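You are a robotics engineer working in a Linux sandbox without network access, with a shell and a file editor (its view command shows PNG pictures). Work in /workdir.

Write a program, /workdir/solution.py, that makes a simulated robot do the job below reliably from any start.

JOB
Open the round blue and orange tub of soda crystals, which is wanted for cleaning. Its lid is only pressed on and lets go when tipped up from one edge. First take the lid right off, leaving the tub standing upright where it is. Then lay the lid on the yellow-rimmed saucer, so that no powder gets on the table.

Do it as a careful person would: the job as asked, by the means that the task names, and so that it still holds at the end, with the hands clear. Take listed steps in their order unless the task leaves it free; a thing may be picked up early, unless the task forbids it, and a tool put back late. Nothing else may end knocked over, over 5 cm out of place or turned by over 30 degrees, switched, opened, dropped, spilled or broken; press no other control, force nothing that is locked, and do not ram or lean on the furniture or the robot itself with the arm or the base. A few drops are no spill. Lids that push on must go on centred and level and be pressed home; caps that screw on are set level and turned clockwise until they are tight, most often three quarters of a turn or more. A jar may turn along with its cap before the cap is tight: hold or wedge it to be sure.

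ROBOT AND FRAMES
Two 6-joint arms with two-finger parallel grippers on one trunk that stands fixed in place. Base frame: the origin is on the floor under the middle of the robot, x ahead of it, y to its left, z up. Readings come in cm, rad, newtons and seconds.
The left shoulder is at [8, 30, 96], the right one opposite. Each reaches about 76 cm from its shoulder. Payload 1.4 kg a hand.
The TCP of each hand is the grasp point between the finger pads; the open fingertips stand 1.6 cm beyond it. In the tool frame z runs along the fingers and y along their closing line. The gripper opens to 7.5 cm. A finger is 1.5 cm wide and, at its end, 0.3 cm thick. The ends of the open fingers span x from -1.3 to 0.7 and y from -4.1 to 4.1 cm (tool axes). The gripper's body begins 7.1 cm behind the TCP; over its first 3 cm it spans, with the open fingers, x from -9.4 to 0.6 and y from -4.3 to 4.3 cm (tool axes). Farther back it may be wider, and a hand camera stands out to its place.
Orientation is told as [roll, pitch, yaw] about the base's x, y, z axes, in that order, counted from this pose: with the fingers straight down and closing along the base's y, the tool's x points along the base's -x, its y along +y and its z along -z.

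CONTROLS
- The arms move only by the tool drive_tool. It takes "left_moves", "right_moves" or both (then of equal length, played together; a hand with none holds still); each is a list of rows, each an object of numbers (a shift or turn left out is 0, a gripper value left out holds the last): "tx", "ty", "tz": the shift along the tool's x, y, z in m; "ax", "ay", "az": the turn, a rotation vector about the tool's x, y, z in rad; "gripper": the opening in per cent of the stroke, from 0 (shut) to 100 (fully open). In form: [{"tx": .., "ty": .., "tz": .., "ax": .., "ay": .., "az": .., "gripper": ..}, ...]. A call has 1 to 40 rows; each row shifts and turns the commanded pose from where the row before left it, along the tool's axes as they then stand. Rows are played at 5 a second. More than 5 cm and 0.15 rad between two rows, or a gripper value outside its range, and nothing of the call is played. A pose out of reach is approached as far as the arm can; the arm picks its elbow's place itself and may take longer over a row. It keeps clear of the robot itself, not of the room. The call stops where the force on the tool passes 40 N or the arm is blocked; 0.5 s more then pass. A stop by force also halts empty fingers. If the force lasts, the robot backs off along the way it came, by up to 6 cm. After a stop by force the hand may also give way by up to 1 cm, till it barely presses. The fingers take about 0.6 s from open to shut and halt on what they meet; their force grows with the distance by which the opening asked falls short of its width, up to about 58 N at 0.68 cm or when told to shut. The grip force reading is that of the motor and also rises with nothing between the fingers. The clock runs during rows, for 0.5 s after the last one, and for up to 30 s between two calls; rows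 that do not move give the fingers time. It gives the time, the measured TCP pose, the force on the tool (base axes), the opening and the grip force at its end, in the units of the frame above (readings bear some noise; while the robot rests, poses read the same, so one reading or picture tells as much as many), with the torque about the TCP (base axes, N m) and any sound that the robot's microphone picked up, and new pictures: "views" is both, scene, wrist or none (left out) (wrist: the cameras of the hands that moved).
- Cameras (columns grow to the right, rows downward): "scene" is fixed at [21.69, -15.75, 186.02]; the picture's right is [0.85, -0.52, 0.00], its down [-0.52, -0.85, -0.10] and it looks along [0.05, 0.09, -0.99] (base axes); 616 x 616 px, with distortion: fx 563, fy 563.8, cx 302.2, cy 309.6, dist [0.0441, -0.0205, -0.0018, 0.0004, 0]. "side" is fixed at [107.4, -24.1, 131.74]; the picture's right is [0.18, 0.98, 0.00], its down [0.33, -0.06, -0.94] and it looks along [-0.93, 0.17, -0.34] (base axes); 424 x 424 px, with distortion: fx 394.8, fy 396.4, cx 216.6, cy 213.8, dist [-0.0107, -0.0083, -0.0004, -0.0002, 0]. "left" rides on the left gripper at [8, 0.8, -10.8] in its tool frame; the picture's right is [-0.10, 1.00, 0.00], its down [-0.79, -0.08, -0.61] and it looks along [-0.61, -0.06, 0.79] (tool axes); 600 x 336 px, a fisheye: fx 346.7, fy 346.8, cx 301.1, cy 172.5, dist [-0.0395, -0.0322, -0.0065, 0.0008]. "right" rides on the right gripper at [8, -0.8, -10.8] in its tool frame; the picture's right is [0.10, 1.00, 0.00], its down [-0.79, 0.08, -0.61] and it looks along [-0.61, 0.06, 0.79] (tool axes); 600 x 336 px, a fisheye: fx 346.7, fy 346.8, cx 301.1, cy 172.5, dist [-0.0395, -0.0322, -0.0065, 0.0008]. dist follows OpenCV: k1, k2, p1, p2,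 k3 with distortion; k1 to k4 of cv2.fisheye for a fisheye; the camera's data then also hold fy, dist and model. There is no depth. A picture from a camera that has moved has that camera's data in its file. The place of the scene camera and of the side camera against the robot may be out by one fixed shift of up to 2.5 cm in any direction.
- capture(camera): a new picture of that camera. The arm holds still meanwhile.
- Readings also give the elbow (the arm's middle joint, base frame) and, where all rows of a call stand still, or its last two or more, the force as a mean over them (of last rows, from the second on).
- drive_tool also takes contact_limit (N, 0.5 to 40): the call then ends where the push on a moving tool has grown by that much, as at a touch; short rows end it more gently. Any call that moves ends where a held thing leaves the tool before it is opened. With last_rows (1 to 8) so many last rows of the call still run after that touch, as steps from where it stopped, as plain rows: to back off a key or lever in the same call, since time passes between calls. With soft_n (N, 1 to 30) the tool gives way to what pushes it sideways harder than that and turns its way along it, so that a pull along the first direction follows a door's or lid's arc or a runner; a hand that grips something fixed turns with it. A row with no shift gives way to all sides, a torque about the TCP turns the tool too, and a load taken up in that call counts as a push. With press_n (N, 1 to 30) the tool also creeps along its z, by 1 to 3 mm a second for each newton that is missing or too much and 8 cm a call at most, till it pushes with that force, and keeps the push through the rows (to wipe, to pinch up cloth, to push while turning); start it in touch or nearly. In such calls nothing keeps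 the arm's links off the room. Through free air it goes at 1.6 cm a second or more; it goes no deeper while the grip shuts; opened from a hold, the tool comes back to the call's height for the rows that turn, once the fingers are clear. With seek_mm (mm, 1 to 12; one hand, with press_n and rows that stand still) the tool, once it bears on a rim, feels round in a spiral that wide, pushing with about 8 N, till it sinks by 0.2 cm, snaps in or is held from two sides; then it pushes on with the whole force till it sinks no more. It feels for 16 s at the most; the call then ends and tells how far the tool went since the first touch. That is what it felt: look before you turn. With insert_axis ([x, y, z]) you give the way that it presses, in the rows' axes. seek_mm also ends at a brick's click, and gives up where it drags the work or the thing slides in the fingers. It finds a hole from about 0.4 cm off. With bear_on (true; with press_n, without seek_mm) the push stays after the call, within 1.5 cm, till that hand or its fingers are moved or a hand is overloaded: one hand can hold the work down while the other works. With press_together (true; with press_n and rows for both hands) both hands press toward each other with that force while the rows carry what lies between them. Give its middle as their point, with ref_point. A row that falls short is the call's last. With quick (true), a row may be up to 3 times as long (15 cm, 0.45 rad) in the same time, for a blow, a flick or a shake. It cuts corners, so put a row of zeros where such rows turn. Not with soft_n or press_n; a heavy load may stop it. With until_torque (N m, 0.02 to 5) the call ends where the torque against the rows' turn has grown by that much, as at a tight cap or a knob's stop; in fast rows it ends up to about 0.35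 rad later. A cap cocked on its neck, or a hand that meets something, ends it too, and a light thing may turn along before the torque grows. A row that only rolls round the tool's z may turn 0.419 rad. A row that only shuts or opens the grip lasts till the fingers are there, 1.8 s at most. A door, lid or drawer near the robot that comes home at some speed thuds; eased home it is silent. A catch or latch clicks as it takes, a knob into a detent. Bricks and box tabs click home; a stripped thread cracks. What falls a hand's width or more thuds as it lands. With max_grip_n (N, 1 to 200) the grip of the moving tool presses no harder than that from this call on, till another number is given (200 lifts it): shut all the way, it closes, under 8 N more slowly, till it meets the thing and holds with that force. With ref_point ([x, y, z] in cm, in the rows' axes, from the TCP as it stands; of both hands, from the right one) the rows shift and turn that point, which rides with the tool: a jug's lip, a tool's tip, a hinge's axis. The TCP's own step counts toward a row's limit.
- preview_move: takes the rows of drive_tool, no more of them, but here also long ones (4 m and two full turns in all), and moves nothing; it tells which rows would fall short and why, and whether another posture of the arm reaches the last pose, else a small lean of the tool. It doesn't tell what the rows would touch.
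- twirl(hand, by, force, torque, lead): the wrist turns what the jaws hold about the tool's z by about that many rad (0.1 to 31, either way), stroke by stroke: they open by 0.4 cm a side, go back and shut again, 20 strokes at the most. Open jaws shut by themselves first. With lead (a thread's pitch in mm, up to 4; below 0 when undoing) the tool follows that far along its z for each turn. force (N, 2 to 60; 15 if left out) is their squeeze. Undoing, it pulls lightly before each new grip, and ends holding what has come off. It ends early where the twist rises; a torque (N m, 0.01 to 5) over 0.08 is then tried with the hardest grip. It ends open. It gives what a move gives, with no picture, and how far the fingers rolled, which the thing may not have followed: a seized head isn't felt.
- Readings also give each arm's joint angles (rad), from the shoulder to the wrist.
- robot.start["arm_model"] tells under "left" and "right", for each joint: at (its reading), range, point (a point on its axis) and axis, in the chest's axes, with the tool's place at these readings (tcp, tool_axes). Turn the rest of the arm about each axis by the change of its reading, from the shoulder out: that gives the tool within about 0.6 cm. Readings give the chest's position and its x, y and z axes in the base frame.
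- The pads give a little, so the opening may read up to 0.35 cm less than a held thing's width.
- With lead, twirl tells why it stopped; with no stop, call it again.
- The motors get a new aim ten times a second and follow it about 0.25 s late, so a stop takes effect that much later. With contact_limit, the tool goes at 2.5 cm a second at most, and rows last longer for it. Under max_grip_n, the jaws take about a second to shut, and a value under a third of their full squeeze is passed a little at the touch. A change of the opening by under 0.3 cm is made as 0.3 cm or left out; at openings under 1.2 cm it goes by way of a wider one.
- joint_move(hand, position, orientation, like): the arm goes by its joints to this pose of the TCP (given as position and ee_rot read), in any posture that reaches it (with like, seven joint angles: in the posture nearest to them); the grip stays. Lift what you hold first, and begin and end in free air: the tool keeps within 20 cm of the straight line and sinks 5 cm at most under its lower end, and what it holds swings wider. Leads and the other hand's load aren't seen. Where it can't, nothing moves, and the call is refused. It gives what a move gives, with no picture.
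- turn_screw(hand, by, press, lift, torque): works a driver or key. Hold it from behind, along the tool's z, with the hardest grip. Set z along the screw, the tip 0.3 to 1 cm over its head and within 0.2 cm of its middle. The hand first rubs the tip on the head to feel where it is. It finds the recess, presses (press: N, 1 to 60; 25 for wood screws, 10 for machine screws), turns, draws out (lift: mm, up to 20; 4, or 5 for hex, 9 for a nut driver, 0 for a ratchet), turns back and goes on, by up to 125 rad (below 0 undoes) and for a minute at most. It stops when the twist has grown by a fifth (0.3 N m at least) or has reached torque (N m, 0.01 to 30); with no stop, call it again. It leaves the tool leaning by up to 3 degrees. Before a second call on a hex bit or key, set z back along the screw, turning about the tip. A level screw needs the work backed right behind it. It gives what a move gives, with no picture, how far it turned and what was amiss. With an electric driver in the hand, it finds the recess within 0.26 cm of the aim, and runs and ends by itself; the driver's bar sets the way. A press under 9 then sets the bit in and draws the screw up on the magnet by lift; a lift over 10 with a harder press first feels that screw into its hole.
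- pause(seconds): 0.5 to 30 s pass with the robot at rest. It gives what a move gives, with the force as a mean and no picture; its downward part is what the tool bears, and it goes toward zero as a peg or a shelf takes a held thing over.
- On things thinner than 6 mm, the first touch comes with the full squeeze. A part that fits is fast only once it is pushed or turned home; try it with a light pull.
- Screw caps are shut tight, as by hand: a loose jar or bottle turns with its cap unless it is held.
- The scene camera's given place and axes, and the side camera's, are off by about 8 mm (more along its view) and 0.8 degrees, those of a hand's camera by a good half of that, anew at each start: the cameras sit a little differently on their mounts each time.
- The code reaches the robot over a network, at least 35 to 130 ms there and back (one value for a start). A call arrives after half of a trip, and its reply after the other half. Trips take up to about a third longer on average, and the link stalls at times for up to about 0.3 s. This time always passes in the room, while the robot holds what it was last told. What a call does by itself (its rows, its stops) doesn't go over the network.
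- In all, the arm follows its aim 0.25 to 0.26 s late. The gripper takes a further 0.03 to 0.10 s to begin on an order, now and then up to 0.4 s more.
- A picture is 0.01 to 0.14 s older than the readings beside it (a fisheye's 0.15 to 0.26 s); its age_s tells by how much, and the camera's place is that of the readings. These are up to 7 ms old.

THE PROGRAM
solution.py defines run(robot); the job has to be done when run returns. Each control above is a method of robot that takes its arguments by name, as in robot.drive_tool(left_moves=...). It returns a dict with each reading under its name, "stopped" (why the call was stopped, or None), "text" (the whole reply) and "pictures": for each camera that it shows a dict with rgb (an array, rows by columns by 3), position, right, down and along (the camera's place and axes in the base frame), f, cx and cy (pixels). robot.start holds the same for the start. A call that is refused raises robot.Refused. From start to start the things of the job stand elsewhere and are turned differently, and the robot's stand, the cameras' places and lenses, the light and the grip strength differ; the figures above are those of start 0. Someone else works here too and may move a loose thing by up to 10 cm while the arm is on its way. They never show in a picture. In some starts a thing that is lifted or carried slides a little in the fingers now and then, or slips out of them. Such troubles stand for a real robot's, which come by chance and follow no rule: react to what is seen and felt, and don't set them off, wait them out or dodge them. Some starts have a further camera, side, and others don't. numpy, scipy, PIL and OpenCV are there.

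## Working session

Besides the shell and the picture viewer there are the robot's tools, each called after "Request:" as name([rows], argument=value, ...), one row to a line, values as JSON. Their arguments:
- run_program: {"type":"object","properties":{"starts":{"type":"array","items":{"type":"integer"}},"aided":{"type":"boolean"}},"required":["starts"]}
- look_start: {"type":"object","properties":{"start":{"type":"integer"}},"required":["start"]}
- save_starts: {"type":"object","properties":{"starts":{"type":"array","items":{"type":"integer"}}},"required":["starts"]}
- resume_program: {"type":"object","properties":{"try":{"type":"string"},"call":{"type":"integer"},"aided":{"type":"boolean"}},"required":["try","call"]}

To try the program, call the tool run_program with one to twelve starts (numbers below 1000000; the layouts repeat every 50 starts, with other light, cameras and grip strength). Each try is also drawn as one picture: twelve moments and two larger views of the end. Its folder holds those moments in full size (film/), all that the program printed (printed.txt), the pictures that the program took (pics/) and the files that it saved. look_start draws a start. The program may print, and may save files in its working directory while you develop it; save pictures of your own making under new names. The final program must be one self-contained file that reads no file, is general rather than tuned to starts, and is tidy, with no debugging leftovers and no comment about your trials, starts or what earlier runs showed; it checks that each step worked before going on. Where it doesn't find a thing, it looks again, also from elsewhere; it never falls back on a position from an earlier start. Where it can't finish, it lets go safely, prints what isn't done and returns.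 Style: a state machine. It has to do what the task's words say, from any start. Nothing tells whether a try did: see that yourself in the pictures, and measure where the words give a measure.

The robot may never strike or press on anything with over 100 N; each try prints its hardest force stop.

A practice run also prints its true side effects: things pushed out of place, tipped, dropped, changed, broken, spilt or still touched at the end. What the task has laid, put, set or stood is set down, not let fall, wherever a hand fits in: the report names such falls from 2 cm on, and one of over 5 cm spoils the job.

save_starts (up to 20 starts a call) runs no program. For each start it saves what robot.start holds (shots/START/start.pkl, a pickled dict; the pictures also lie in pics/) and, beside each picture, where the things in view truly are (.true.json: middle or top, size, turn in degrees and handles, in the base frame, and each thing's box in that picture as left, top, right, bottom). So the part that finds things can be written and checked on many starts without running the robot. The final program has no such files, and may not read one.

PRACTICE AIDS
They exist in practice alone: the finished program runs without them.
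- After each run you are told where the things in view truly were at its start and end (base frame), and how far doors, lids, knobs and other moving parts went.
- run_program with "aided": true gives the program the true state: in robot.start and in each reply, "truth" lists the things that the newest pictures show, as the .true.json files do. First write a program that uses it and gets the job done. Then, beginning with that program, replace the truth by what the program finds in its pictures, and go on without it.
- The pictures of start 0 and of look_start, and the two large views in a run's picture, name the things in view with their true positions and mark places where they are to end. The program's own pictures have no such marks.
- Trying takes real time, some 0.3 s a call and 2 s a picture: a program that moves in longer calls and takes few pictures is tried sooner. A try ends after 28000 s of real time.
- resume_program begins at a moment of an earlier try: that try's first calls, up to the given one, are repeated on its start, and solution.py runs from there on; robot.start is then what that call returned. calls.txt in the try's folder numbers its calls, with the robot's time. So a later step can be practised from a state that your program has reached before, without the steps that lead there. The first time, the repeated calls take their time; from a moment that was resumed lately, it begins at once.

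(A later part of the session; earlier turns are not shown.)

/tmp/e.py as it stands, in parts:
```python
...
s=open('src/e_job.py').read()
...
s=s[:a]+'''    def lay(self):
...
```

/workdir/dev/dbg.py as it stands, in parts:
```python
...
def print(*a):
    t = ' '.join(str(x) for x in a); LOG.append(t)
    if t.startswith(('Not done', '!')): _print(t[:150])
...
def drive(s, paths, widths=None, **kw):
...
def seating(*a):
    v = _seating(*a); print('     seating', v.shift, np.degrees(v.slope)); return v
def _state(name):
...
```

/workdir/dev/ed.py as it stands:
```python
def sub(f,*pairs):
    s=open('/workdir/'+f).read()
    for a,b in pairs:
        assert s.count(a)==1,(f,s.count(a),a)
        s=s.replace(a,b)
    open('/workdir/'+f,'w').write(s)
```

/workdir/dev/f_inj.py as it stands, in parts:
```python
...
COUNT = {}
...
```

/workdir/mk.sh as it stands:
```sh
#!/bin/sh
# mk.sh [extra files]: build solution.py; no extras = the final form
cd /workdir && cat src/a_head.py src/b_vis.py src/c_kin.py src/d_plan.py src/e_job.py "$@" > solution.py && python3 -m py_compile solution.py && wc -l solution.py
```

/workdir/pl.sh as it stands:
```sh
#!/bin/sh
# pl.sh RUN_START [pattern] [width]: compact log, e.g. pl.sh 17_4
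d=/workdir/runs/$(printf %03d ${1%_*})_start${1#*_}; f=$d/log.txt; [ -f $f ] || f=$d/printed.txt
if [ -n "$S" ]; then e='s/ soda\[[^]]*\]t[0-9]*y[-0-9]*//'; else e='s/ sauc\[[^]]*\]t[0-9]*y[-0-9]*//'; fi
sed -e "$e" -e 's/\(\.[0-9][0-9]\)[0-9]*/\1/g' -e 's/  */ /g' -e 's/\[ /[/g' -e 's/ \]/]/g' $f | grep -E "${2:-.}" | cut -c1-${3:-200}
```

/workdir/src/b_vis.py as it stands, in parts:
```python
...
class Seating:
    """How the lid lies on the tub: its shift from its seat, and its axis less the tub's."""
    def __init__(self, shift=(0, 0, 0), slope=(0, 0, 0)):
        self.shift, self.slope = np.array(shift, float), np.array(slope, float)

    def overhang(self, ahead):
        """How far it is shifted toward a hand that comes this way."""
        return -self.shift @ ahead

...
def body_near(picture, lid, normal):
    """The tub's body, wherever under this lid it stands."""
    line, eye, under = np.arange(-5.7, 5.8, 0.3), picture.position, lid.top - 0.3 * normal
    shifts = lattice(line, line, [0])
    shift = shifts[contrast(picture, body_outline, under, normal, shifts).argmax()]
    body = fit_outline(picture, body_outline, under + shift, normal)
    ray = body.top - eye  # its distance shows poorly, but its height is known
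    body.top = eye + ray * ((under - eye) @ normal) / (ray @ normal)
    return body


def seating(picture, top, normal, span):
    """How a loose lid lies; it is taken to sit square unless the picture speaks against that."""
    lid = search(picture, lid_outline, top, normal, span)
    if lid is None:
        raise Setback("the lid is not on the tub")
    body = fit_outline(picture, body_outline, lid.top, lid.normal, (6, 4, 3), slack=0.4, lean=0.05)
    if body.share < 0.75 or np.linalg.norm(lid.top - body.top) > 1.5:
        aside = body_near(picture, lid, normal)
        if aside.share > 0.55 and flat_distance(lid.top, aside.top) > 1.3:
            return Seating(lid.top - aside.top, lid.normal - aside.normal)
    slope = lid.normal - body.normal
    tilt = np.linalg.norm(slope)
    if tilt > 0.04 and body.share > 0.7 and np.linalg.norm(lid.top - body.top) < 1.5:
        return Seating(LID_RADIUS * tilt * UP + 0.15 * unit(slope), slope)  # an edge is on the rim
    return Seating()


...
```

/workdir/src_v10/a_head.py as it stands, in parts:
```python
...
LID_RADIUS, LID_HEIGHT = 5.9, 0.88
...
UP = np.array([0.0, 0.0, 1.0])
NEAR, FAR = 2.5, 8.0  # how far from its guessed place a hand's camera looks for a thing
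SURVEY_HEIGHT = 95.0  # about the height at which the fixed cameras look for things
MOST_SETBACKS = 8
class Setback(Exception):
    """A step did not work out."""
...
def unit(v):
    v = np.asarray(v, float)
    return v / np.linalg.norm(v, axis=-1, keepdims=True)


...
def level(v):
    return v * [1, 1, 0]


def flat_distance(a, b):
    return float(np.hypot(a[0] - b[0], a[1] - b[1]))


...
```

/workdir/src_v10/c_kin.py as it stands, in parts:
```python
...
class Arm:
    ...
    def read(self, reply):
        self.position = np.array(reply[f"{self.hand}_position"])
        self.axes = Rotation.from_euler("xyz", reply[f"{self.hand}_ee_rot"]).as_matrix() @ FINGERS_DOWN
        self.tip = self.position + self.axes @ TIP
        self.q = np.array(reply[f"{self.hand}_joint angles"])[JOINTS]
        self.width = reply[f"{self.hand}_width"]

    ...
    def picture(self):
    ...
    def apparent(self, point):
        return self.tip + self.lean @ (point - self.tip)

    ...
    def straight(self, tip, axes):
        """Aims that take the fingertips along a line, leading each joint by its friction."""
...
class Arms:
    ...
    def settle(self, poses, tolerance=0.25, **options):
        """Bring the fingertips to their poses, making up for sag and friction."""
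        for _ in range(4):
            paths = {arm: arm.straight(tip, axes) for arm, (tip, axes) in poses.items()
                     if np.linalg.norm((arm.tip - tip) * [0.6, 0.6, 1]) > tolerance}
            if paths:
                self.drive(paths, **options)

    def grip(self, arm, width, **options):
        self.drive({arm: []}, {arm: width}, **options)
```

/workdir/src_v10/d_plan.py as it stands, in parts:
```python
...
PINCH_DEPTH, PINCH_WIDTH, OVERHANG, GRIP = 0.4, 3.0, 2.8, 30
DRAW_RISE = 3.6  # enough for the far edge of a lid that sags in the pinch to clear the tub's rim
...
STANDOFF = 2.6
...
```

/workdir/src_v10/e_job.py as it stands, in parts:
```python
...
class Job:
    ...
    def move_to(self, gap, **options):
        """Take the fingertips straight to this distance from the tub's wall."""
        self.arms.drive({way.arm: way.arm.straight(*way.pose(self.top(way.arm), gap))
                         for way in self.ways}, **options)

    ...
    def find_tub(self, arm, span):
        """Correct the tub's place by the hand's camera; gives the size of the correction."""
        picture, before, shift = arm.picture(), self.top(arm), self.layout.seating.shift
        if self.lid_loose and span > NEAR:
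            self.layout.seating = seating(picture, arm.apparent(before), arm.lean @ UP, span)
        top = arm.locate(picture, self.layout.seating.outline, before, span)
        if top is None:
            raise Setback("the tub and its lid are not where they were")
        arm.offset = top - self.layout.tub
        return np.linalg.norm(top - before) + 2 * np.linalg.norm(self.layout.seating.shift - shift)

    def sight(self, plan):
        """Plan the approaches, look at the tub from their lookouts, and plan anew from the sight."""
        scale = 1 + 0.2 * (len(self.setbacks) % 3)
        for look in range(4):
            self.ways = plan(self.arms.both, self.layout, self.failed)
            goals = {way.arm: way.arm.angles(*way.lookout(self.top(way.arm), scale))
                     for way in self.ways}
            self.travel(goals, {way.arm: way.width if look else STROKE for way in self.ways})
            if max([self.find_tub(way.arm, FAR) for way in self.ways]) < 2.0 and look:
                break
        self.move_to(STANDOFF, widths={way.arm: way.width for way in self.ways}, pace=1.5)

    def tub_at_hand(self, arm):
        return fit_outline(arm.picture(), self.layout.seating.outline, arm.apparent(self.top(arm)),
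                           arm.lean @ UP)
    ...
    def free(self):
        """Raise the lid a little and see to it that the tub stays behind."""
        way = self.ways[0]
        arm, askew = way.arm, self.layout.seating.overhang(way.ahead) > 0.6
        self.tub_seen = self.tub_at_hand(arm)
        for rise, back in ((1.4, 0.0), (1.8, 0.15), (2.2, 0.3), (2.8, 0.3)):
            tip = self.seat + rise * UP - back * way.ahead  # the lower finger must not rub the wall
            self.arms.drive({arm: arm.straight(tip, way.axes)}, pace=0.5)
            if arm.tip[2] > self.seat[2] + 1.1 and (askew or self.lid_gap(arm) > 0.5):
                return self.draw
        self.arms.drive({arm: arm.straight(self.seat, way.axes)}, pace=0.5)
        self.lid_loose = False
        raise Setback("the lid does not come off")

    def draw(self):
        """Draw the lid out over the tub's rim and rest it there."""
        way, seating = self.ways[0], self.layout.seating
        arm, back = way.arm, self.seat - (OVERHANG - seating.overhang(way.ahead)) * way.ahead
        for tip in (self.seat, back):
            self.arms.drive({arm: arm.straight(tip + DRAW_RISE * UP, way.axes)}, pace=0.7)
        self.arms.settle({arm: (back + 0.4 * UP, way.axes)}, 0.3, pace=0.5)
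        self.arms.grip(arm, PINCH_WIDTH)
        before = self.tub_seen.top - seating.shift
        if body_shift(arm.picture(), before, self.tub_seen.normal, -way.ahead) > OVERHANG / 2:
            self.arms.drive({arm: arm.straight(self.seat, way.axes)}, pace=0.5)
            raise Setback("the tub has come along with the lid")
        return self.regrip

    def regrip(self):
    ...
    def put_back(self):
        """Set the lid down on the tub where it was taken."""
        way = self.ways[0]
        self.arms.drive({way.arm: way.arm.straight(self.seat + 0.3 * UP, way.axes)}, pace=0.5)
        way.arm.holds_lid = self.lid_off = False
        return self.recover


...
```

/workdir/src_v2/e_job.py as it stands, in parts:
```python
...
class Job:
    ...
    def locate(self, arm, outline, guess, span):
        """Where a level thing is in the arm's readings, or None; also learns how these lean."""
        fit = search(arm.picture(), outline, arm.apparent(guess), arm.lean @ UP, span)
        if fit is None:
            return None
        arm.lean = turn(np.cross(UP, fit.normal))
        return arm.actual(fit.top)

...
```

```bash
cd /workdir && python3 - <<'EOF'
exec(open('/workdir/dev/ed.py').read())
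sub('src/b_vis.py',('''    ray = body.top - eye  # its distance shows poorly, but its height is known
    body.top = eye + ray * ((under - eye) @ normal) / (ray @ normal)
''','''    ray, sunk = body.top - eye, (under - body.top) @ normal  # its distance shows poorly
    body.top = body.top + ray * (sunk - np.clip(sunk, -0.4, 0.4)) / (ray @ normal)
'''),('''    if body.share < 0.75 or np.linalg.norm(lid.top - body.top) > 1.5:
        aside = body_near(picture, lid, normal)
        if aside.share > 0.55 and flat_distance(lid.top, aside.top) > 1.3:
            return Seating(lid.top - aside.top, lid.normal - aside.normal)
    slope = lid.normal - body.normal
    tilt = np.linalg.norm(slope)
    if tilt > 0.04 and body.share > 0.7 and np.linalg.norm(lid.top - body.top) < 1.5:
        return Seating(LID_RADIUS * tilt * UP + 0.15 * unit(slope), slope)  # an edge is on the rim
    return Seating()
''','''    if body.share > 0.7 and np.linalg.norm(lid.top - body.top) < 1.5:
        slope = lid.normal - body.normal
        rise = LID_RADIUS * np.linalg.norm(slope)  # with an edge of the skirt on the tub's rim
        return Seating(rise * UP + 0.15 * unit(slope), slope) if rise > 0.24 else Seating()
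    body = body_near(picture, lid, normal)
    shift, slope = lid.top - body.top, lid.normal - body.normal
    droops = slope @ unit(level(shift)) > 0.07  # as a lid does where it stands out
    return Seating(shift, slope) if body.share > 0.55 and droops else Seating()
'''))
EOF
time python3 dev/t72.py
```

```text
207
041_16 97 [-2.2 -1.7  0.2] 8 | [-2.8 -2.   0.3] [-9. -6.] (0.57 [-2.8 -2. ]) | [-2.6 -2.   0.3] [-8. -7.] (0.60 [-2.8 -2.3])
041_16 99 [-2.2 -1.7  0.2] 8 | [-2.4 -1.6  0.2] [-6. -4.] (0.74 [-2.4 -1.6]) | [-2.4 -1.6  0.2] [-6. -4.] (0.75 [-2.4 -1.5])
041_16 113 [-2.3 -1.7  0.2] 8 | [-2.8 -1.3  0.4] [-8. -2.] (0.66 [-2.8 -1.3]) | [-2.6 -1.3  0.4] [-7. -2.] (0.70 [-2.6 -1.3])
041_16 115 [-2.3 -1.7  0.2] 8 | [-2.5 -1.8  0.1] [-9. -5.] (0.68 [-2.5 -1.8]) | [0. 0. 0.] [0. 0.] (0.65 [ 0.7 -1.6])
050_131 76 [-2.7  0.9  0.2] 8 | [-3.   0.5  0.3] [-9.  0.] (0.66 [-3.1  0.6]) | [-2.8  0.6  0.2] [-7.  1.] (0.65 [-2.8  0.6])
050_131 78 [-2.7  0.9  0.2] 8 | [-3.   0.7  0.3] [-9.  2.] (0.63 [-3.   0.7]) | [-2.8  0.7  0.2] [-7.  1.] (0.65 [-2.8  0.7])
050_132 77 [-0.7  2.8  0.2] 8 | [0.8 1.1 0.7] [1. 6.] (0.77 [0.8 1.1]) | [0.8 1.1 0.7] [1. 6.] (0.77 [0.8 1.1])
050_132 79 [-0.7  2.8  0.2] 8 | [-0.5  2.9  0.2] [-2.  7.] (0.87 [-0.5  2.9]) | [-0.5  2.9  0.2] [-2.  7.] (0.87 [-0.5  2.9])
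050_132 81 [-0.7  2.8  0.2] 8 | [-0.6  2.8  0.3] [-1.  7.] (0.81 [-0.6  2.8]) | [-0.8  2.9  0.4] [-2.  7.] (0.81 [-0.8  2.9])
050_132 83 [-0.7  2.8  0.2] 8 | [-0.6  2.9  0.4] [-2.  7.] (0.83 [-0.6  2.9]) | [-0.6  2.9  0.3] [-2.  7.] (0.83 [-0.6  2.9])
050_278 101 [-3.1 -3.7 -0. ] 11 | [-3.2 -4.7  0.7] [ -7. -10.] (0.88 [-3.2 -4.7]) | [-3.1 -4.8  0.7] [ -7. -10.] (0.88 [-3.1 -4.8])
050_278 103 [-3.1 -3.7 -0. ] 11 | [-2.9 -5.1  0.7] [ -7. -11.] (0.85 [-2.9 -5.1]) | [-1.8 -6.5 -0.3] [ -7. -12.] (0.88 [-1.8 -6.5])
050_278 117 [-3.1 -3.9 -0. ] 13 | [-3.4 -4.   0. ] [ -8. -10.] (0.80 [-3.4 -4. ]) | [-2.8 -4.4 -0.2] [ -8. -11.] (0.80 [-2.8 -4.4])
050_278 119 [-3.1 -3.9 -0. ] 13 | [-3.3 -4.  -0. ] [ -8. -10.] (0.81 [-3.3 -4. ]) | [-0.1 -7.4 -0.4] [  7. -25.] (0.59 [-0.3 -7.2])
050_278 129 [-3.1 -3.9 -0. ] 13 | [-3.5 -4.   0.1] [ -9. -10.] (0.77 [-3.6 -3.9]) | [-2.3 -4.5 -0.3] [ -8. -10.] (0.77 [-2.3 -4.5])
050_278 131 [-3.1 -3.9 -0. ] 13 | [-3.4 -4.   0.1] [ -8. -10.] (0.78 [-3.4 -4. ]) | [-2.4 -4.4 -0.3] [ -8. -10.] (0.77 [-2.4 -4.4])
050_278 141 [-3.1 -3.9 -0. ] 13 | [-3.6 -3.8  0.5] [ -8. -10.] (0.93 [-3.6 -3.8]) | [-2.8 -5.4 -0.5] [ -8. -11.] (0.96 [-2.8 -5.4])
050_278 143 [-3.1 -3.9 -0. ] 13 | [-3.6 -3.7  0.6] [ -8. -10.] (0.94 [-3.6 -3.7]) | [-2.8 -5.3 -0.4] [ -7. -11.] (0.94 [-2.8 -5.3])
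050_278 155 [-1.7 -3.   0.2] 9 | [-1.9 -3.1  0.3] [-5. -7.] (0.83 [-1.9 -3.1]) | [-1.2 -3.2  0.1] [-4. -8.] (0.83 [-1.2 -3.2])
050_278 157 [-1.7 -3.   0.2] 9 | [-1.7 -3.1  0.3] [-2. -7.] (0.66 [-1.6 -3.1]) | [-2.  -3.3  0.4] [-5. -8.] (0.63 [-1.7 -3.1])
050_278 159 [-1.7 -3.   0.2] 9 | [-1.9 -3.2  0.3] [-4. -8.] (0.75 [-1.9 -3.2]) | [-1.8 -3.2  0.3] [-4. -8.] (0.77 [-1.8 -3.2])
050_278 169 [-1.7 -3.   0.2] 9 | [-1.9 -3.2  0.3] [-4. -8.] (0.83 [-1.9 -3.2]) | [-1.5 -3.1  0.2] [-4. -7.] (0.83 [-1.5 -3.2])
050_278 171 [-1.7 -3.   0.2] 9 | [-1.9 -3.1  0.3] [-4. -8.] (0.78 [-1.9 -3.1]) | [-1.8 -3.1  0.3] [-4. -8.] (0.78 [-1.8 -3.1])
050_278 173 [-1.7 -3.   0.2] 9 | [-1.9 -3.1  0.3] [-4. -7.] (0.82 [-1.9 -3.1]) | [-1.6 -3.1  0.3] [-4. -7.] (0.85 [-1.6 -3.1])
050_278 175 [-1.7 -3.   0.2] 9 | [-1.9 -3.2  0.3] [-4. -8.] (0.80 [-1.9 -3.2]) | [-1.8 -3.2  0.3] [-4. -8.] (0.81 [-1.8 -3.2])
050_279 76 [-0.9  3.2  0.2] 9 | [-1.2  3.5  0.4] [-2.  9.] (0.71 [-1.2  3.5]) | [-1.2  3.5  0.5] [-3.  9.] (0.71 [-1.2  3.5])
050_279 78 [-0.9  3.2  0.2] 9 | [-1.2  3.4  0.4] [-3.  8.] (0.70 [-1.2  3.4]) | [-1.2  3.4  0.4] [-3.  8.] (0.73 [-1.2  3.4])
[0.23 1.26 2.18 3.87 5.06]
real	2m45.320s
user	4m52.728s
sys	0m6.343s
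```

```bash
cd /workdir && python3 - <<'EOF'
exec(open('/workdir/dev/ed.py').read())
sub('src/e_job.py',('''        arm.offset = top - self.layout.tub
        return''','''        if flat_distance(top, before) > MOST_MISMATCH:  # the tub has been moved, not the saucer
            self.layout.tub = self.layout.tub + level(top - before)
        arm.offset = top - self.layout.tub
        return'''),('''        """Set the lid down on the tub where it was taken."""
        way = self.ways[0]
        self.arms.drive({way.arm: way.arm.straight(self.seat + 0.3 * UP, way.axes)}, pace=0.5)
        way.arm.holds_lid = self.lid_off = False
''','''        """Rest the lid on the tub, standing out so far that the lower finger misses the rim."""
        way = self.ways[0]
        spare = max(self.layout.seating.overhang(way.ahead) - OVERHANG, 0)
        for rise in (DRAW_RISE, 0.3):
            tip = self.seat - (0.6 - spare) * way.ahead + rise * UP
            self.arms.settle({way.arm: (tip, way.axes)}, 0.3, pace=0.5)
        way.arm.holds_lid = self.lid_off = False
'''))
sub('src/a_head.py',('''SURVEY_HEIGHT =''','''MOST_MISMATCH = 4.5  # between where a hand's camera and where a fixed camera puts a thing
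SURVEY_HEIGHT ='''))
EOF
./mk.sh dev/dbg.py dev/f_inj.py
```

```text
1557 solution.py
```

Request:
run_program(starts=[131,132,278,279,255,262,270,283,105,117], aided=true)

```text
start 131: the program ran to its end; ended at 124 s after 78 calls; force stops 0; side effects: none; picture: runs/051_start131/film.png
truly, at the start (base frame, cm): soda crystals tub middle [66.2, -12.2, 94.0], turned -33.0 degrees; lid middle [66.2, -12.2, 99.2], turned -33.0 degrees; saucer middle [46.9, 16.2, 89.5], turned 89.0 degrees; ramekin middle [65.0, -39.9, 90.9], turned -90.0 degrees; monitor power button middle [40.8, -86.6, 103.6], slid to -0.0 (shut 0.0, open 0.2); round stool seat middle [9.0, -61.0, 64.3], turned to -0.0 degrees (shut -1350.0, open 4050.0)
truly, at the end (base frame, cm): soda crystals tub middle [66.9, -12.5, 94.0], turned -37.0 degrees; lid middle [46.4, 14.6, 90.8], turned 73.0 degrees; saucer middle [46.8, 16.0, 89.5], turned 89.0 degrees; ramekin middle [65.0, -39.9, 90.9], turned -90.0 degrees; monitor power button middle [40.8, -86.6, 103.6], slid to -0.0 (shut 0.0, open 0.2)
truly, parts that move: monitor power button slides from 0 (shut) to 2 (open) mm: -0 at the start, -0 to -0 on the way, -0 at the end; round stool seat turns from -1350 (shut) to 4050 (open) degrees: -0 at the start, -0 to -0 on the way, -0 at the end
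! var2 Q12+ lid off 1.5 z90.8 t7 n78

start 132: the program ran to its end; ended at 124 s after 81 calls; force stops 0; side effects: none; picture: runs/051_start132/film.png
truly, at the start (base frame, cm): soda crystals tub middle [53.7, -12.9, 94.0], turned 88.0 degrees; lid middle [53.7, -12.9, 99.2], turned 88.0 degrees; saucer middle [62.3, 16.2, 89.5], turned 80.0 degrees; round stool seat middle [14.0, -41.0, 64.3], turned to -0.0 degrees (shut -1350.0, open 4050.0); ramekin middle [70.0, -35.5, 90.9], turned -90.0 degrees; monitor power button middle [45.8, -66.6, 103.6], slid to -0.0 (shut 0.0, open 0.2)
truly, at the end (base frame, cm): soda crystals tub middle [53.9, -13.4, 94.0], turned 86.0 degrees; lid middle [61.9, 16.3, 90.8], turned 142.0 degrees; saucer middle [63.0, 15.9, 89.5], turned 81.0 degrees; monitor power button middle [45.8, -66.6, 103.6], slid to -0.0 (shut 0.0, open 0.2); ramekin middle [70.0, -35.5, 90.9], turned -90.0 degrees
truly, parts that move: round stool seat turns from -1350 (shut) to 4050 (open) degrees: -0 at the start, -0 to -0 on the way, -0 at the end; monitor power button slides from 0 (shut) to 2 (open) mm: -0 at the start, -0 to -0 on the way, -0 at the end
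! var2 Q12+ lid off 1.2 z90.8 t6 n81

start 278: the program ran to its end; ended at 301 s after 157 calls; force stops 0; side effects: none; picture: runs/051_start278/film.png
truly, at the start (base frame, cm): soda crystals tub middle [43.9, -15.5, 94.0], turned -158.0 degrees; lid middle [43.9, -15.5, 99.2], turned -158.0 degrees; saucer middle [38.9, 5.6, 89.5], turned 161.0 degrees; monitor power button middle [40.8, -81.6, 103.6], slid to -0.0 (shut 0.0, open 0.2); round stool seat middle [9.0, -56.0, 64.3], turned to -0.0 degrees (shut -1350.0, open 4050.0); ramekin middle [65.0, -47.2, 90.9], turned -90.0 degrees
truly, at the end (base frame, cm): soda crystals tub middle [44.5, -15.8, 94.0], turned -159.0 degrees; lid middle [41.9, -18.6, 99.4], turned -157.0 degrees; saucer middle [38.9, 5.6, 89.5], turned 161.0 degrees; ramekin middle [65.0, -47.2, 90.9], turned -90.0 degrees
truly, parts that move: monitor power button slides from 0 (shut) to 2 (open) mm: -0 at the start, -0 to -0 on the way, -0 at the end; round stool seat turns from -1350 (shut) to 4050 (open) degrees: -0 at the start, -0 to -0 on the way, -0 at the end
! carry: the saucer is not where it was
! carry: the saucer is not where it was
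! pinch: the lid's rim does not stand out toward the hand
! free: the lid does not come off
! sight_tub: the tub and its lid are not where they were
! sight_tub: the tub and its lid are not where they were
! sight_tub: the tub and its lid are not where they were
! sight_tub: the tub and its lid are not where they were
Not done: take the lid off the tub and lay it on the saucer (the tub and its lid are not where they were).
! var5 Q12+ lid off 24.4 z99.4 t9 n157

start 279: the program ran to its end; ended at 198 s after 110 calls; force stops 0; side effects: none; picture: runs/051_start279/film.png
truly, at the start (base frame, cm): soda crystals tub middle [57.7, -20.5, 94.0], turned -35.0 degrees; lid middle [57.7, -20.5, 99.2], turned -35.0 degrees; saucer middle [68.7, 8.8, 89.5], turned -167.0 degrees; ramekin middle [70.0, -35.7, 90.9], turned -90.0 degrees; round stool seat middle [14.0, -61.0, 64.3], turned to -0.0 degrees (shut -1350.0, open 4050.0)
truly, at the end (base frame, cm): soda crystals tub middle [58.1, -21.2, 94.0], turned -36.0 degrees; lid middle [67.8, 9.3, 90.8], turned 3.0 degrees; saucer middle [68.9, 8.7, 89.5], turned -168.0 degrees; ramekin middle [70.0, -35.7, 90.9], turned -90.0 degrees
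truly, parts that move: round stool seat turns from -1350 (shut) to 4050 (open) degrees: -0 at the start, -0 to -0 on the way, -0 at the end
! carry: the saucer is not where it was
! carry: the saucer is not where it was
! var5 Q12+ lid off 1.3 z90.8 t7 n110

start 255: the program ran to its end; ended at 197 s after 113 calls; force stops 0; side effects: none; picture: runs/051_start255/film.png
truly, at the start (base frame, cm): soda crystals tub middle [46.1, -21.7, 94.0], turned -121.0 degrees; lid middle [46.1, -21.7, 99.2], turned -121.0 degrees; saucer middle [53.1, 19.9, 89.5], turned 148.0 degrees; monitor power button middle [40.8, -76.6, 103.6], slid to -0.0 (shut 0.0, open 0.2); ramekin middle [57.7, -37.0, 90.9], turned -90.0 degrees; round stool seat middle [9.0, -51.0, 64.3], turned to -0.0 degrees (shut -1350.0, open 4050.0)
truly, at the end (base frame, cm): soda crystals tub middle [46.6, -22.4, 94.0], turned -125.0 degrees; lid middle [54.6, 20.4, 90.8], turned -33.0 degrees; saucer middle [53.1, 20.0, 89.5], turned 150.0 degrees; ramekin middle [57.7, -37.0, 90.9], turned -90.0 degrees
truly, parts that move: monitor power button slides from 0 (shut) to 2 (open) mm: -0 at the start, -0 to -0 on the way, -0 at the end; round stool seat turns from -1350 (shut) to 4050 (open) degrees: -0 at the start, -0 to -0 on the way, -0 at the end
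! carry: the saucer is not where it was
! carry: the saucer is not where it was
! var5 Q12+ lid off 1.6 z90.8 t9 n113

start 262: the program ran to its end; ended at 215 s after 138 calls; force stops 0; side effects: none; picture: runs/051_start262/film.png
truly, at the start (base frame, cm): soda crystals tub middle [49.5, -17.0, 94.0], turned 157.0 degrees; lid middle [49.5, -17.0, 99.2], turned 157.0 degrees; saucer middle [40.5, 14.5, 89.5], turned -116.0 degrees; monitor power button middle [40.8, -76.6, 103.6], slid to -0.0 (shut 0.0, open 0.2); round stool seat middle [9.0, -51.0, 64.3], turned to -0.0 degrees (shut -1350.0, open 4050.0); ramekin middle [65.0, -45.2, 90.9], turned -90.0 degrees
truly, at the end (base frame, cm): soda crystals tub middle [50.3, -17.1, 94.0], turned 153.0 degrees; lid middle [39.9, 13.9, 90.8], turned 161.0 degrees; saucer middle [40.8, 14.9, 89.5], turned -115.0 degrees; ramekin middle [65.0, -45.2, 90.9], turned -90.0 degrees
truly, parts that move: monitor power button slides from 0 (shut) to 2 (open) mm: -0 at the start, -0 to -0 on the way, -0 at the end; round stool seat turns from -1350 (shut) to 4050 (open) degrees: -0 at the start, -0 to -0 on the way, -0 at the end
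! carry: the saucer is not where it was
! carry: the saucer is not where it was
! var5 Q12- Q16+ lid off 1.3 z90.8 t6 n138

start 270: the program ran to its end; ended at 182 s after 108 calls; force stops 0; side effects: none; picture: runs/051_start270/film.png
truly, at the start (base frame, cm): soda crystals tub middle [54.6, -16.8, 94.0], turned 36.0 degrees; lid middle [54.6, -16.8, 99.2], turned 36.0 degrees; saucer middle [59.3, 23.1, 89.5], turned -125.0 degrees; round stool seat middle [14.0, -51.0, 64.3], turned to -0.0 degrees (shut -1350.0, open 4050.0); ramekin middle [70.0, -31.4, 90.9], turned -90.0 degrees
truly, at the end (base frame, cm): soda crystals tub middle [55.0, -17.3, 94.0], turned 33.0 degrees; lid middle [58.7, 23.1, 90.8], turned 85.0 degrees; saucer middle [60.1, 22.9, 89.5], turned -127.0 degrees; ramekin middle [70.0, -31.4, 90.9], turned -90.0 degrees
truly, parts that move: round stool seat turns from -1350 (shut) to 4050 (open) degrees: -0 at the start, -0 to -0 on the way, -0 at the end
! carry: the saucer is not where it was
! carry: the saucer is not where it was
! var5 Q12+ lid off 1.4 z90.8 t7 n108

start 283: the program ran to its end; ended at 255 s after 145 calls; force stops 0; side effects: none; picture: runs/051_start283/film.png
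truly, at the start (base frame, cm): soda crystals tub middle [40.3, -11.7, 94.0], turned 162.0 degrees; lid middle [40.3, -11.7, 99.2], turned 162.0 degrees; saucer middle [38.7, 10.9, 89.5], turned 66.0 degrees; ramekin middle [52.1, -42.0, 90.9], turned -90.0 degrees; monitor power button middle [40.8, -81.6, 103.6], slid to -0.0 (shut 0.0, open 0.2); round stool seat middle [9.0, -56.0, 64.3], turned to -0.0 degrees (shut -1350.0, open 4050.0)
truly, at the end (base frame, cm): soda crystals tub middle [41.1, -11.3, 94.0], turned 162.0 degrees; lid middle [38.2, 11.4, 90.8], turned 165.0 degrees; saucer middle [39.2, 10.7, 89.5], turned 59.0 degrees; ramekin middle [52.1, -42.0, 90.9], turned -90.0 degrees
truly, parts that move: monitor power button slides from 0 (shut) to 2 (open) mm: -0 at the start, -0 to -0 on the way, -0 at the end; round stool seat turns from -1350 (shut) to 4050 (open) degrees: -0 at the start, -0 to -0 on the way, -0 at the end
! carry: the saucer is not where it was
! carry: the saucer is not where it was
! pinch: the tub and its lid are not where they were
! var5 Q12+ lid off 1.2 z90.8 t6 n145

start 105: the program ran to its end; ended at 137 s after 80 calls; force stops 0; side effects: none; picture: runs/051_start105/film.png
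truly, at the start (base frame, cm): soda crystals tub middle [46.1, -21.7, 94.0], turned -121.0 degrees; lid middle [46.1, -21.7, 99.2], turned -121.0 degrees; saucer middle [53.1, 19.9, 89.5], turned 148.0 degrees; monitor power button middle [40.8, -76.6, 103.6], slid to -0.0 (shut 0.0, open 0.2); ramekin middle [57.7, -37.0, 90.9], turned -90.0 degrees; round stool seat middle [9.0, -51.0, 64.3], turned to -0.0 degrees (shut -1350.0, open 4050.0)
truly, at the end (base frame, cm): soda crystals tub middle [46.8, -21.4, 94.0], turned -122.0 degrees; lid middle [54.5, 21.4, 90.8], turned -121.0 degrees; saucer middle [53.1, 19.9, 89.5], turned 148.0 degrees; monitor power button middle [40.8, -76.6, 103.6], slid to -0.0 (shut 0.0, open 0.2); ramekin middle [57.7, -37.0, 90.9], turned -90.0 degrees
truly, parts that move: monitor power button slides from 0 (shut) to 2 (open) mm: -0 at the start, -0 to -0 on the way, -0 at the end; round stool seat turns from -1350 (shut) to 4050 (open) degrees: -0 at the start, -0 to -0 on the way, -0 at the end
! var2 Q12+ lid off 2.1 z90.8 t7 n80

start 117: the program ran to its end; ended at 115 s after 75 calls; force stops 0; side effects: none; picture: runs/051_start117/film.png
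truly, at the start (base frame, cm): soda crystals tub middle [61.3, -6.9, 94.0], turned -46.0 degrees; lid middle [61.3, -6.9, 99.2], turned -46.0 degrees; saucer middle [38.9, 9.6, 89.5], turned 171.0 degrees; monitor power button middle [40.8, -86.6, 103.6], slid to -0.0 (shut 0.0, open 0.2); ramekin middle [65.0, -38.6, 90.9], turned -90.0 degrees; round stool seat middle [9.0, -61.0, 64.3], turned to -0.0 degrees (shut -1350.0, open 4050.0)
truly, at the end (base frame, cm): soda crystals tub middle [61.9, -6.9, 94.0], turned -50.0 degrees; lid middle [38.9, 8.7, 90.8], turned 20.0 degrees; saucer middle [39.3, 10.1, 89.5], turned 172.0 degrees; ramekin middle [65.0, -38.6, 90.9], turned -90.0 degrees; monitor power button middle [40.8, -86.6, 103.6], slid to -0.0 (shut 0.0, open 0.2)
truly, parts that move: monitor power button slides from 0 (shut) to 2 (open) mm: -0 at the start, -0 to -0 on the way, -0 at the end; round stool seat turns from -1350 (shut) to 4050 (open) degrees: -0 at the start, -0 to -0 on the way, -0 at the end
! var2 Q12+ lid off 1.5 z90.8 t8 n75
```

```bash
cd /workdir && ./pl.sh 51_278 . 175 | sed -n '/put_back/,$p' | grep -v "fit " | head -110 | sed 's/soda\[\([^]]*\)\]t[0-9]*y[-0-9]*/T\1/'
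```

```text
put_back
 #70 t117 | r [42.36 -20.03 101.82] e[0.09 0.03 0.22] w0.76 F[1 0 3] m0.20 T44.3,-15.4,94.0 lid[41.9,-17.8,102.4]t5y-157
 #71 t119 | r [42.51 -19.99 99.45] e[0.09 -0.02 1.16] w0.76 F[0 0 5] m0.21 T44.3,-15.4,94.0 lid[42.0,-17.9,100.1]t4y-157
 #72 t120 | r [42.51 -19.99 99.17] e[0.2 -0.01 1.38] w0.76 F[-2 2 5] m0.20 T44.3,-15.4,94.0 lid[42.0,-17.9,100.0]t3y-157
 #73 t121 | r [42.52 -19.98 99.16] e[0.16 -0. 1.02] w0.76 F[1 0 3] m0.21 T44.3,-15.4,94.0 lid[42.0,-17.9,100.0]t3y-157
 #74 t122 | r [42.52 -20.04 99.16] e[0.17 -0.02 0.86] w0.76 F[2 -1 1] m0.21 T44.3,-15.4,94.0 lid[42.0,-17.9,100.0]t3y-157
recover
 #75 t124 | r [42.33 -19.96 98.58] e[-0.02 0.06 0.3] w2.97 F[-3 1 3] m0.21 T44.3,-15.4,94.0 lid[41.9,-17.9,99.5]t9y-157
 #76 t126 | r [39.27 -23.78 98.4] e[0.12 0.08 -0.16] w2.97 F[4 0 -2] m0.06 T44.3,-15.4,94.0 lid[41.9,-17.9,99.5]t9y-157
survey
 #77 t130 | l [33.93 29.87 106.86] e[0.13 -0.1 -0.16] w0.41 F[0 0 0] m0.19 | r [28.46 -46.11 106.81] e[0.03 0.31 -0.2] w2.97 F[1 -2 1] m0.19 T44.3,-15.4,94.0 lid[4
 #80 cap scene T44.3,-15.4,94.0 lid[41.9,-17.9,99.5]t9y-157
 discs [(array([36.8, 7.2]), 6.75, 1.35, 11), (array([43., -17.]), 6.12, 1.27, 49)]
sight_lid
 PLAN [42.39 -16.72 96.47] [39.38 7.92 87.27] left in -82 hd -82 dip 2 s-1.00 off[0. 0. 4.11]
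 #81 t137 | l [37.76 -2.32 114.37] e[0.06 0.19 0.48] w7.50 F[0 1 1] m0.30 T44.3,-15.4,94.0 lid[41.9,-17.9,99.5]t9y-157
 #82 cap left T44.3,-15.4,94.0 lid[41.9,-17.9,99.5]t9y-157
 seating [-2.31 -3.47 0.66] [-6.26 -7.66 -0.76]
 locate [41.62 -18.8 98.44]
 PLAN [42.39 -16.72 96.47] [39.38 7.92 87.27] right in 53 hd 52 dip 2 s1.00 off[0. 0. 2.48]
 #83 t144 | l [33.78 29.84 106.64] e[-0. -0.13 -0.38] w7.50 F[1 0 -2] m0.19 | r [28.69 -22.73 112.37] e[0.03 -0.06 0.13] w2.97 F[-1 -2 2] m0.21 T44.3,-15.4,94.0 li
 #84 cap right T44.3,-15.4,94.0 lid[41.9,-17.9,99.5]t9y-157
 seating [-2.8 -2.73 0.6] [-5.7 -6.73 -0.46]
 locate [44.3 -17.86 98.79]
 PLAN [42.39 -16.72 96.47] [39.38 7.92 87.27] right in 53 hd 52 dip 2 s1.00 off[1.9 -1.14 2.31]
 #85 t146 | r [30.44 -23.77 111.9] e[-0.11 0.03 -0.17] w2.97 F[-2 -2 1] m0.20 T44.3,-15.4,94.0 lid[41.9,-17.9,99.5]t9y-157
 #86 cap right T44.3,-15.4,94.0 lid[41.9,-17.9,99.5]t9y-157
 seating [0. 0. 0.] [0. 0. 0.]
 locate [42.91 -19.48 96.9]
 PLAN [42.39 -16.72 96.47] [39.38 7.92 87.27] left in -82 hd -82 dip 2 s-1.00 off[-0.78 -2.08 1.97]
 #87 t152 | l [36.99 -4.56 112.18] e[0.06 0.03 0.43] w2.97 F[-1 0 2] m0.36 | r [28.48 -46.26 107.03] e[0.04 0.17 0.01] w2.97 F[-2 2 -3] m0.19 T44.3,-15.4,94.0 lid[
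 #88 cap left T44.3,-15.4,94.0 lid[41.9,-17.9,99.5]t9y-157
 seating [-2.13 -3.8 0.87] [-5.51 -8.92 -0.66]
 locate [41.74 -18.67 98.16]
 #89 t158 | l [40.68 -10.5 98.47] e[-0.09 0.32 0.84] w2.94 F[-3 4 3] m0.28 T44.5,-15.8,94.0 lid[42.1,-18.3,99.5]t9y-158
pinch
! pinch: the lid's rim does not stand out toward the hand
recover
 #90 t159 | l [40.68 -10.51 98.47] e[-0.09 0.31 0.84] w2.94 F[-4 4 4] m0.28 T44.5,-15.8,94.0 lid[42.1,-18.3,99.5]t9y-158
 #91 t160 | l [40.67 -10.43 97.08] e[0.07 0.03 0.68] w2.97 F[-2 2 4] m0.29 T44.5,-15.8,94.0 lid[42.1,-18.3,99.5]t9y-158
 #92 t162 | l [40.69 -10.51 97.31] e[-0.11 0.2 -1.05] w2.97 F[0 1 -3] m0.30 T44.5,-15.8,94.0 lid[42.1,-18.3,99.5]t9y-158
 #93 t164 | l [40.3 -7.84 97.82] e[0.09 -0.2 -0.64] w2.97 F[4 -2 -4] m0.24 T44.5,-15.8,94.0 lid[42.1,-18.3,99.5]t9y-158
survey
 #94 t169 | l [33.9 29.75 106.67] e[0.12 -0.22 -0.35] w2.97 F[0 0 -2] m0.19 | r [28.53 -46.29 107.08] e[0.09 0.14 0.06] w2.97 F[-1 0 -2] m0.19 T44.5,-15.8,94.0 lid
 #97 cap scene T44.5,-15.8,94.0 lid[42.1,-18.3,99.5]t9y-158
 discs [(array([36.8, 7.2]), 6.75, 1.36, 11), (array([43.2, -17.5]), 6.12, 1.28, 51)]
sight_lid
 PLAN [42.64 -17.21 96.47] [39.38 7.92 87.27] left in -68 hd -68 dip 2 s-1.00 off[-0.9 -1.46 1.68]
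 #98 t176 | l [36.16 -9.59 108.25] e[0.28 0.14 0.58] w7.50 F[1 0 1] m0.47 T44.5,-15.8,94.0 lid[42.1,-18.3,99.5]t9y-158
 #99 cap left T44.5,-15.8,94.0 lid[42.1,-18.3,99.5]t9y-158
 seating [-2.5 -2.55 0.21] [-6.09 -6.57 -0.77]
 locate [41.18 -18.46 100.62]
 PLAN [42.64 -17.21 96.47] [39.38 7.92 87.27] left in -38 hd -38 dip 2 s-1.00 off[-1.46 -1.25 4.14]
 #100 t180 | l [31.78 -13.87 110.14] e[0.16 -0.2 0.02] w3.01 F[2 -3 0] m0.49 T44.5,-15.8,94.0 lid[42.1,-18.3,99.5]t9y-158
 #101 cap left T44.5,-15.8,94.0 lid[42.1,-18.3,99.5]t9y-158
 seating [-2.47 -2.53 0.32] [-5.13 -6.32 -0.51]
 locate [41.76 -18.62 100.74]
 #102 t183 | l [35.33 -13.58 100.08] e[-0.04 -0.06 0.4] w3.01 F[-1 -1 2] m0.34 T44.5,-15.8,94.0 lid[42.1,-18.3,99.5]t9y-158
pinch
 #103 cap left T44.5,-15.8,94.0 lid[42.1,-18.3,99.5]t9y-158
 locate [41.92 -18.45 101.06]
 #104 t184 | l [36.14 -14.01 100.64] e[-0.1 0.04 -0.63] w3.01 F[-1 1 -1] m0.38 T44.5,-15.8,94.0 lid[42.1,-18.3,99.5]t9y-158
 #105 t186 | l [36.81 -14.49 100.2] e[-0.17 0.19 0.11] w3.01 F[-2 2 2] m0.39 T44.5,-15.8,94.0 lid[42.1,-18.3,99.5]t9y-158
 #106 t187 | l [36.79 -14.57 100.27] e[-0.02 0.18 -1.06] w3.01 F[1 1 -2] m0.40 T44.5,-15.8,94.0 lid[42.1,-18.3,99.5]t9y-158
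 #107 t188 | l [36.9 -14.47 100.87] e[0.04 0.02 -0.72] w3.01 F[1 -3 -4] m0.38 T44.5,-15.8,94.0 lid[42.1,-18.3,99.5]t9y-158
 #108 t189 | l [36.7 -14.61 100.6] e[0.09 0.08 -0.33] w3.01 F[1 0 -1] m0.39 T44.5,-15.8,94.0 lid[42.1,-18.3,99.5]t9y-158
 #109 t191 | l [37.99 -15.5 99.99] e[-0.19 0.12 0.03] w3.01 F[-1 2 0] m0.42 T44.5,-15.8,94.0 lid[42.1,-18.3,99.5]t9y-158
 #110 t192 | l [37.98 -15.56 100.52] e[-0.03 0.08 -0.95] w3.01 F[1 1 -2] m0.41 T44.5,-15.8,94.0 lid[42.1,-18.3,99.5]t9y-158
 #111 t194 | l [37.98 -15.52 101.06] e[-0.03 0.12 -0.42] w0.90 F[0 0 0] m0.41 T44.5,-15.8,94.0 lid[42.2,-18.3,99.9]t1y-157
free
 #112 cap left T44.5,-15.8,94.0 lid[42.2,-18.3,99.9]t1y-157
 #113 t196 | l [38.02 -15.49 102.12] e[-0.01 0.09 -1.05] w0.90 F[0 0 -3] m0.48 T44.5,-15.8,94.0 lid[42.1,-18.3,100.7]t2y-157
 #114 t197 | l [37.89 -15.41 103.12] e[0.13 -0.05 -0.34] w0.90 F[2 -3 -2] m0.48 T44.5,-15.8,94.0 lid[42.1,-18.2,101.8]t1y-157
 #115 cap left T44.5,-15.8,94.0 lid[42.1,-18.2,101.8]t1y-157
 lid_gap nan
 #116 t198 | l [37.66 -15.34 103.06] e[0.15 -0.09 -0.32] w0.90 F[3 -3 -1] m0.48 T44.5,-15.8,94.0 lid[41.8,-18.1,101.7]t2y-157
 #117 cap left T44.5,-15.8,94.0 lid[41.8,-18.1,101.7]t2y-157
 lid_gap nan
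 #118 t200 | l [37.84 -15.21 103.45] e[-0.07 0.05 -1.2] w0.87 F[0 -1 -2] m0.48 T44.5,-15.8,94.0 lid[41.8,-18.1,102.1]t2y-157
 #119 cap left T44.5,-15.8,94.0 lid[41.8,-18.1,102.1]t2y-157
 lid_gap nan
 #120 t203 | l [37.92 -15.54 101.12] e[0.06 -0.01 0.78] w0.87 F[-1 0 2] m0.43 T44.5,-15.8,94.0 lid[42.0,-18.4,99.9]t1y-157
! free: the lid does not come off
recover
 #121 t204 | l [37.87 -15.58 100.85] e[0.01 -0.05 0.52] w2.99 F[0 -1 0] m0.43 T44.5,-15.8,94.0 lid[41.9,-18.6,99.4]t9y-157
 #122 t206 | l [35.51 -13.55 100.39] e[0.23 -0.13 -0.63] w2.99 F[2 -3 -2] m0.37 T44.5,-15.8,94.0 lid[41.9,-18.6,99.4]t9y-157
survey
 #123 t211 | l [33.98 29.96 106.57] e[0.19 -0.03 -0.45] w2.99 F[2 -2 0] m0.20 | r [28.48 -46.34 107.05] e[0.04 0.09 0.03] w2.97 F[1 0 0] m0.19 T44.5,-15.8,94.0 lid
 #126 cap scene T44.5,-15.8,94.0 lid[41.9,-18.6,99.4]t9y-157
 discs [(array([36.8, 7.2]), 6.75, 1.36, 10), (array([43. , -17.8]), 6.12, 1.26, 49)]
sight_tub
 PLAN [42.39 -17.46 96.47] [39.38 7.92 87.27] left in -125 hd -95 dip -2 s0.98 off[-0.47 -0.99 4.58] | right in 55 hd 55 dip 36 s0.00 off[0.51 -2.02 0.43] [np.float64(0.1), np
 #127 t221 | l [45.51 -5.96 112.99] e[0.09 0.18 0.52] w7.50 F[0 0 2] m0.17 | r [34.88 -31.26 105.9] e[0.01 -0.26 -0.01] w7.50 F[0 -1 3] m0.17 T44.5,-15.8,94.0 lid[
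 #128 cap left T44.5,-15.8,94.0 lid[41.9,-18.6,99.4]t9y-157
 locate None
! sight_tub: the tub and its lid are not where they were
recover
 #129 t226 | l [45.48 -6.01 112.78] e[0.06 0.13 0.32] w0.39 F[0 1 1] m0.16 T44.5,-15.8,94.0 lid[41.9,-18.6,99.4]t9y-157
 #130 t227 | r [34.87 -31.24 105.88] e[-0. -0.24 -0.03] w7.50 F[1 -1 1] m0.17 T44.5,-15.8,94.0 lid[41.9,-18.6,99.4]t9y-157
survey
 #131 t233 | l [33.83 29.83 106.58] e[0.05 -0.14 -0.43] w0.39 F[0 0 -3] m0.19 | r [28.24 -46.18 106.73] e[-0.18 0.23 -0.27] w7.50 F[-2 1 -2] m0.18 T44.5,-15.8,94.0
 #134 cap scene T44.5,-15.8,94.0 lid[41.9,-18.6,99.4]t9y-157
 discs [(array([36.8, 7.2]), 6.75, 1.35, 10), (array([43. , -17.8]), 6.12, 1.26, 49)]
sight_tub
 PLAN [42.39 -17.46 96.47] [39.38 7.92 87.27] left in -110 hd -80 dip -2 s0.98 off[-0.47 -0.99 4.58] | right in 70 hd 70 dip 36 s0.00 off[0.51 -2.02 0.43] [np.float64(0.4), np
 #135 t243 | l [42.25 -3.33 114.85] e[0.12 0.18 0.48] w7.50 F[0 1 0] m0.44 | r [31.06 -30.91 107.51] e[0.21 -0.34 0.11] w7.50 F[0 -1 2] m0.22 T44.5,-15.8,94.0 lid[
 #136 cap left T44.5,-15.8,94.0 lid[41.9,-18.6,99.4]t9y-157
 locate None
! sight_tub: the tub and its lid are not where they were
recover
```

```bash
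cd /workdir && python3 - <<'EOF'
exec(open('/workdir/dev/ed.py').read())
sub('src/b_vis.py',('''def seating(picture, top, normal, span):
    """How a loose lid lies; it is taken to sit square unless the picture speaks against that."""
''','''def seating(picture, top, normal, span):
    """How a loose lid lies, or None if the picture does not tell."""
'''),('''    return Seating(shift, slope) if body.share > 0.55 and droops else Seating()''','''    return Seating(shift, slope) if body.share > 0.55 and droops else None'''),
('''        self.shift, self.slope = np.array(shift, float), np.array(slope, float)
''','''        self.shift, self.slope = np.array(shift, float), np.array(slope, float)
        self.askew = np.linalg.norm(level(self.shift)) > 0.6
'''))
sub('src/e_job.py',('''        picture, before, shift = arm.picture(), self.top(arm), self.layout.seating.shift
        if self.lid_loose and span > NEAR:
            self.layout.seating = seating(picture, arm.apparent(before), arm.lean @ UP, span)
        top = arm.locate(picture, self.layout.seating.outline, before, span)
        if top is None:
''','''        picture, before, known = arm.picture(), self.top(arm), self.layout.seating
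        if self.lid_loose and span > NEAR:
            self.layout.seating = seating(picture, arm.apparent(before), arm.lean @ UP, span) or known
        top = arm.locate(picture, self.layout.seating.outline, before, span)
        if top is None:
            self.lid_loose |= self.seat is not None  # a lid that was pulled at may lie askew
'''),('''np.linalg.norm(self.layout.seating.shift - shift)''','''np.linalg.norm(self.layout.seating.shift - known.shift)'''),
('''        for look in range(4):
            self.ways''','''        for look in range(5):
            self.ways'''),
('''                break
        self.move_to(STANDOFF, widths={way.arm: way.width for way in self.ways}, pace=1.5)
''','''                self.move_to(STANDOFF, widths={way.arm: way.width for way in self.ways}, pace=1.5)
                return
        raise Setback("the looks at the tub do not agree")
'''),
('''        arm, askew = way.arm, self.layout.seating.overhang(way.ahead) > 0.6
''','''        arm, askew = way.arm, self.layout.seating.askew
'''),
('''        way, seating = self.ways[0], self.layout.seating
        arm, back = way.arm, self.seat - (OVERHANG - seating.overhang(way.ahead)) * way.ahead
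        for tip in (self.seat, back):
''','''        way, lid = self.ways[0], self.layout.seating
        arm, back = way.arm, self.seat - level(lid.shift) - OVERHANG * way.ahead
        for tip in (self.seat, back):
'''),
('''        before = self.tub_seen.top - seating.shift
''','''        before = self.tub_seen.top - lid.shift
'''),
('''            raise Setback("the tub has come along with the lid")
''','''            raise Setback("the tub has come along with the lid")
        self.seat = back + (OVERHANG - lid.overhang(way.ahead)) * way.ahead
'''))
sub('dev/dbg.py',("print('     seating', v.shift, np.degrees(v.slope))","print('     seating', *((v.shift, np.degrees(v.slope)) if v else ('none',)))"))
EOF
grep -h -c "PLAN" runs/04[6-9]*/log.txt | sort | uniq -c; sed -n '/def draw/,/def lift/p' src/e_job.py
```

```text
      1 10
      1 12
      1 14
      1 2
     28 4
      9 6
      3 8
    def draw(self):
        """Draw the lid out over the tub's rim and rest it there."""
        way, lid = self.ways[0], self.layout.seating
        arm, back = way.arm, self.seat - level(lid.shift) - OVERHANG * way.ahead
        for tip in (self.seat, back):
            self.arms.drive({arm: arm.straight(tip + DRAW_RISE * UP, way.axes)}, pace=0.7)
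        self.arms.settle({arm: (back + 0.4 * UP, way.axes)}, 0.3, pace=0.5)
        self.arms.grip(arm, PINCH_WIDTH)
        before = self.tub_seen.top - lid.shift
        if body_shift(arm.picture(), before, self.tub_seen.normal, -way.ahead) > OVERHANG / 2:
            self.arms.drive({arm: arm.straight(self.seat, way.axes)}, pace=0.5)
            raise Setback("the tub has come along with the lid")
        self.seat = back + (OVERHANG - lid.overhang(way.ahead)) * way.ahead
        return self.regrip

    def regrip(self):
        """Take the lid again, now with the fingers well over and under it."""
        way = self.ways[0]
        arm, deep = way.arm, self.seat - 0.1 * way.ahead - 0.2 * UP
        for back in (flat_distance(arm.tip, deep), 0.0):
            self.arms.settle({arm: (deep - back * way.ahead, way.axes)}, 0.3, pace=0.7)
        self.take_rim(arm)
        return self.lift

    def lift(self):
```

```bash
cd /workdir && cat >> dev/f_inj.py <<'EOF'
def _drop(s, tip):
    way = s.ways[0]; arm = way.arm
    s.arms.drive({arm: arm.straight(tip, way.axes)}, pace=0.7)
    s.arms.grip(arm, 2.6); s.arms.drive({arm: arm.straight(arm.tip - 3.5 * way.ahead * (VARIANT == 8), way.axes)}, pace=3.5); s.arms.grip(arm, 0.0)
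    print('   INJECT drop'); raise Setback('injected slip')
def _instead(name, fn):
    g = getattr(Job, name)
    def h(s):
        COUNT[name] = COUNT.get(name, 0) + 1
        return fn(s) if COUNT[name] == 1 else g(s)
    setattr(Job, name, h)
if VARIANT == 6: _instead('draw', lambda s: _drop(s, s.seat + 3.0 * UP))
if VARIANT == 7:
    def _d7(s):
        way = s.ways[0]; s.arms.drive({way.arm: way.arm.straight(s.seat + 3.6 * UP, way.axes)}, pace=0.7)
        _drop(s, s.seat + 3.6 * UP - 1.8 * way.ahead)
    _instead('draw', _d7)
if VARIANT == 8:
    def _d8(s):
        way = s.ways[0]; way.arm.holds_lid = s.lid_off = True
        _drop(s, s.seat + 3.0 * UP + 1.5 * way.ahead)
    _instead('lift', _d8)
EOF
./mk.sh dev/dbg.py dev/f_inj.py
```

```text
1583 solution.py
```

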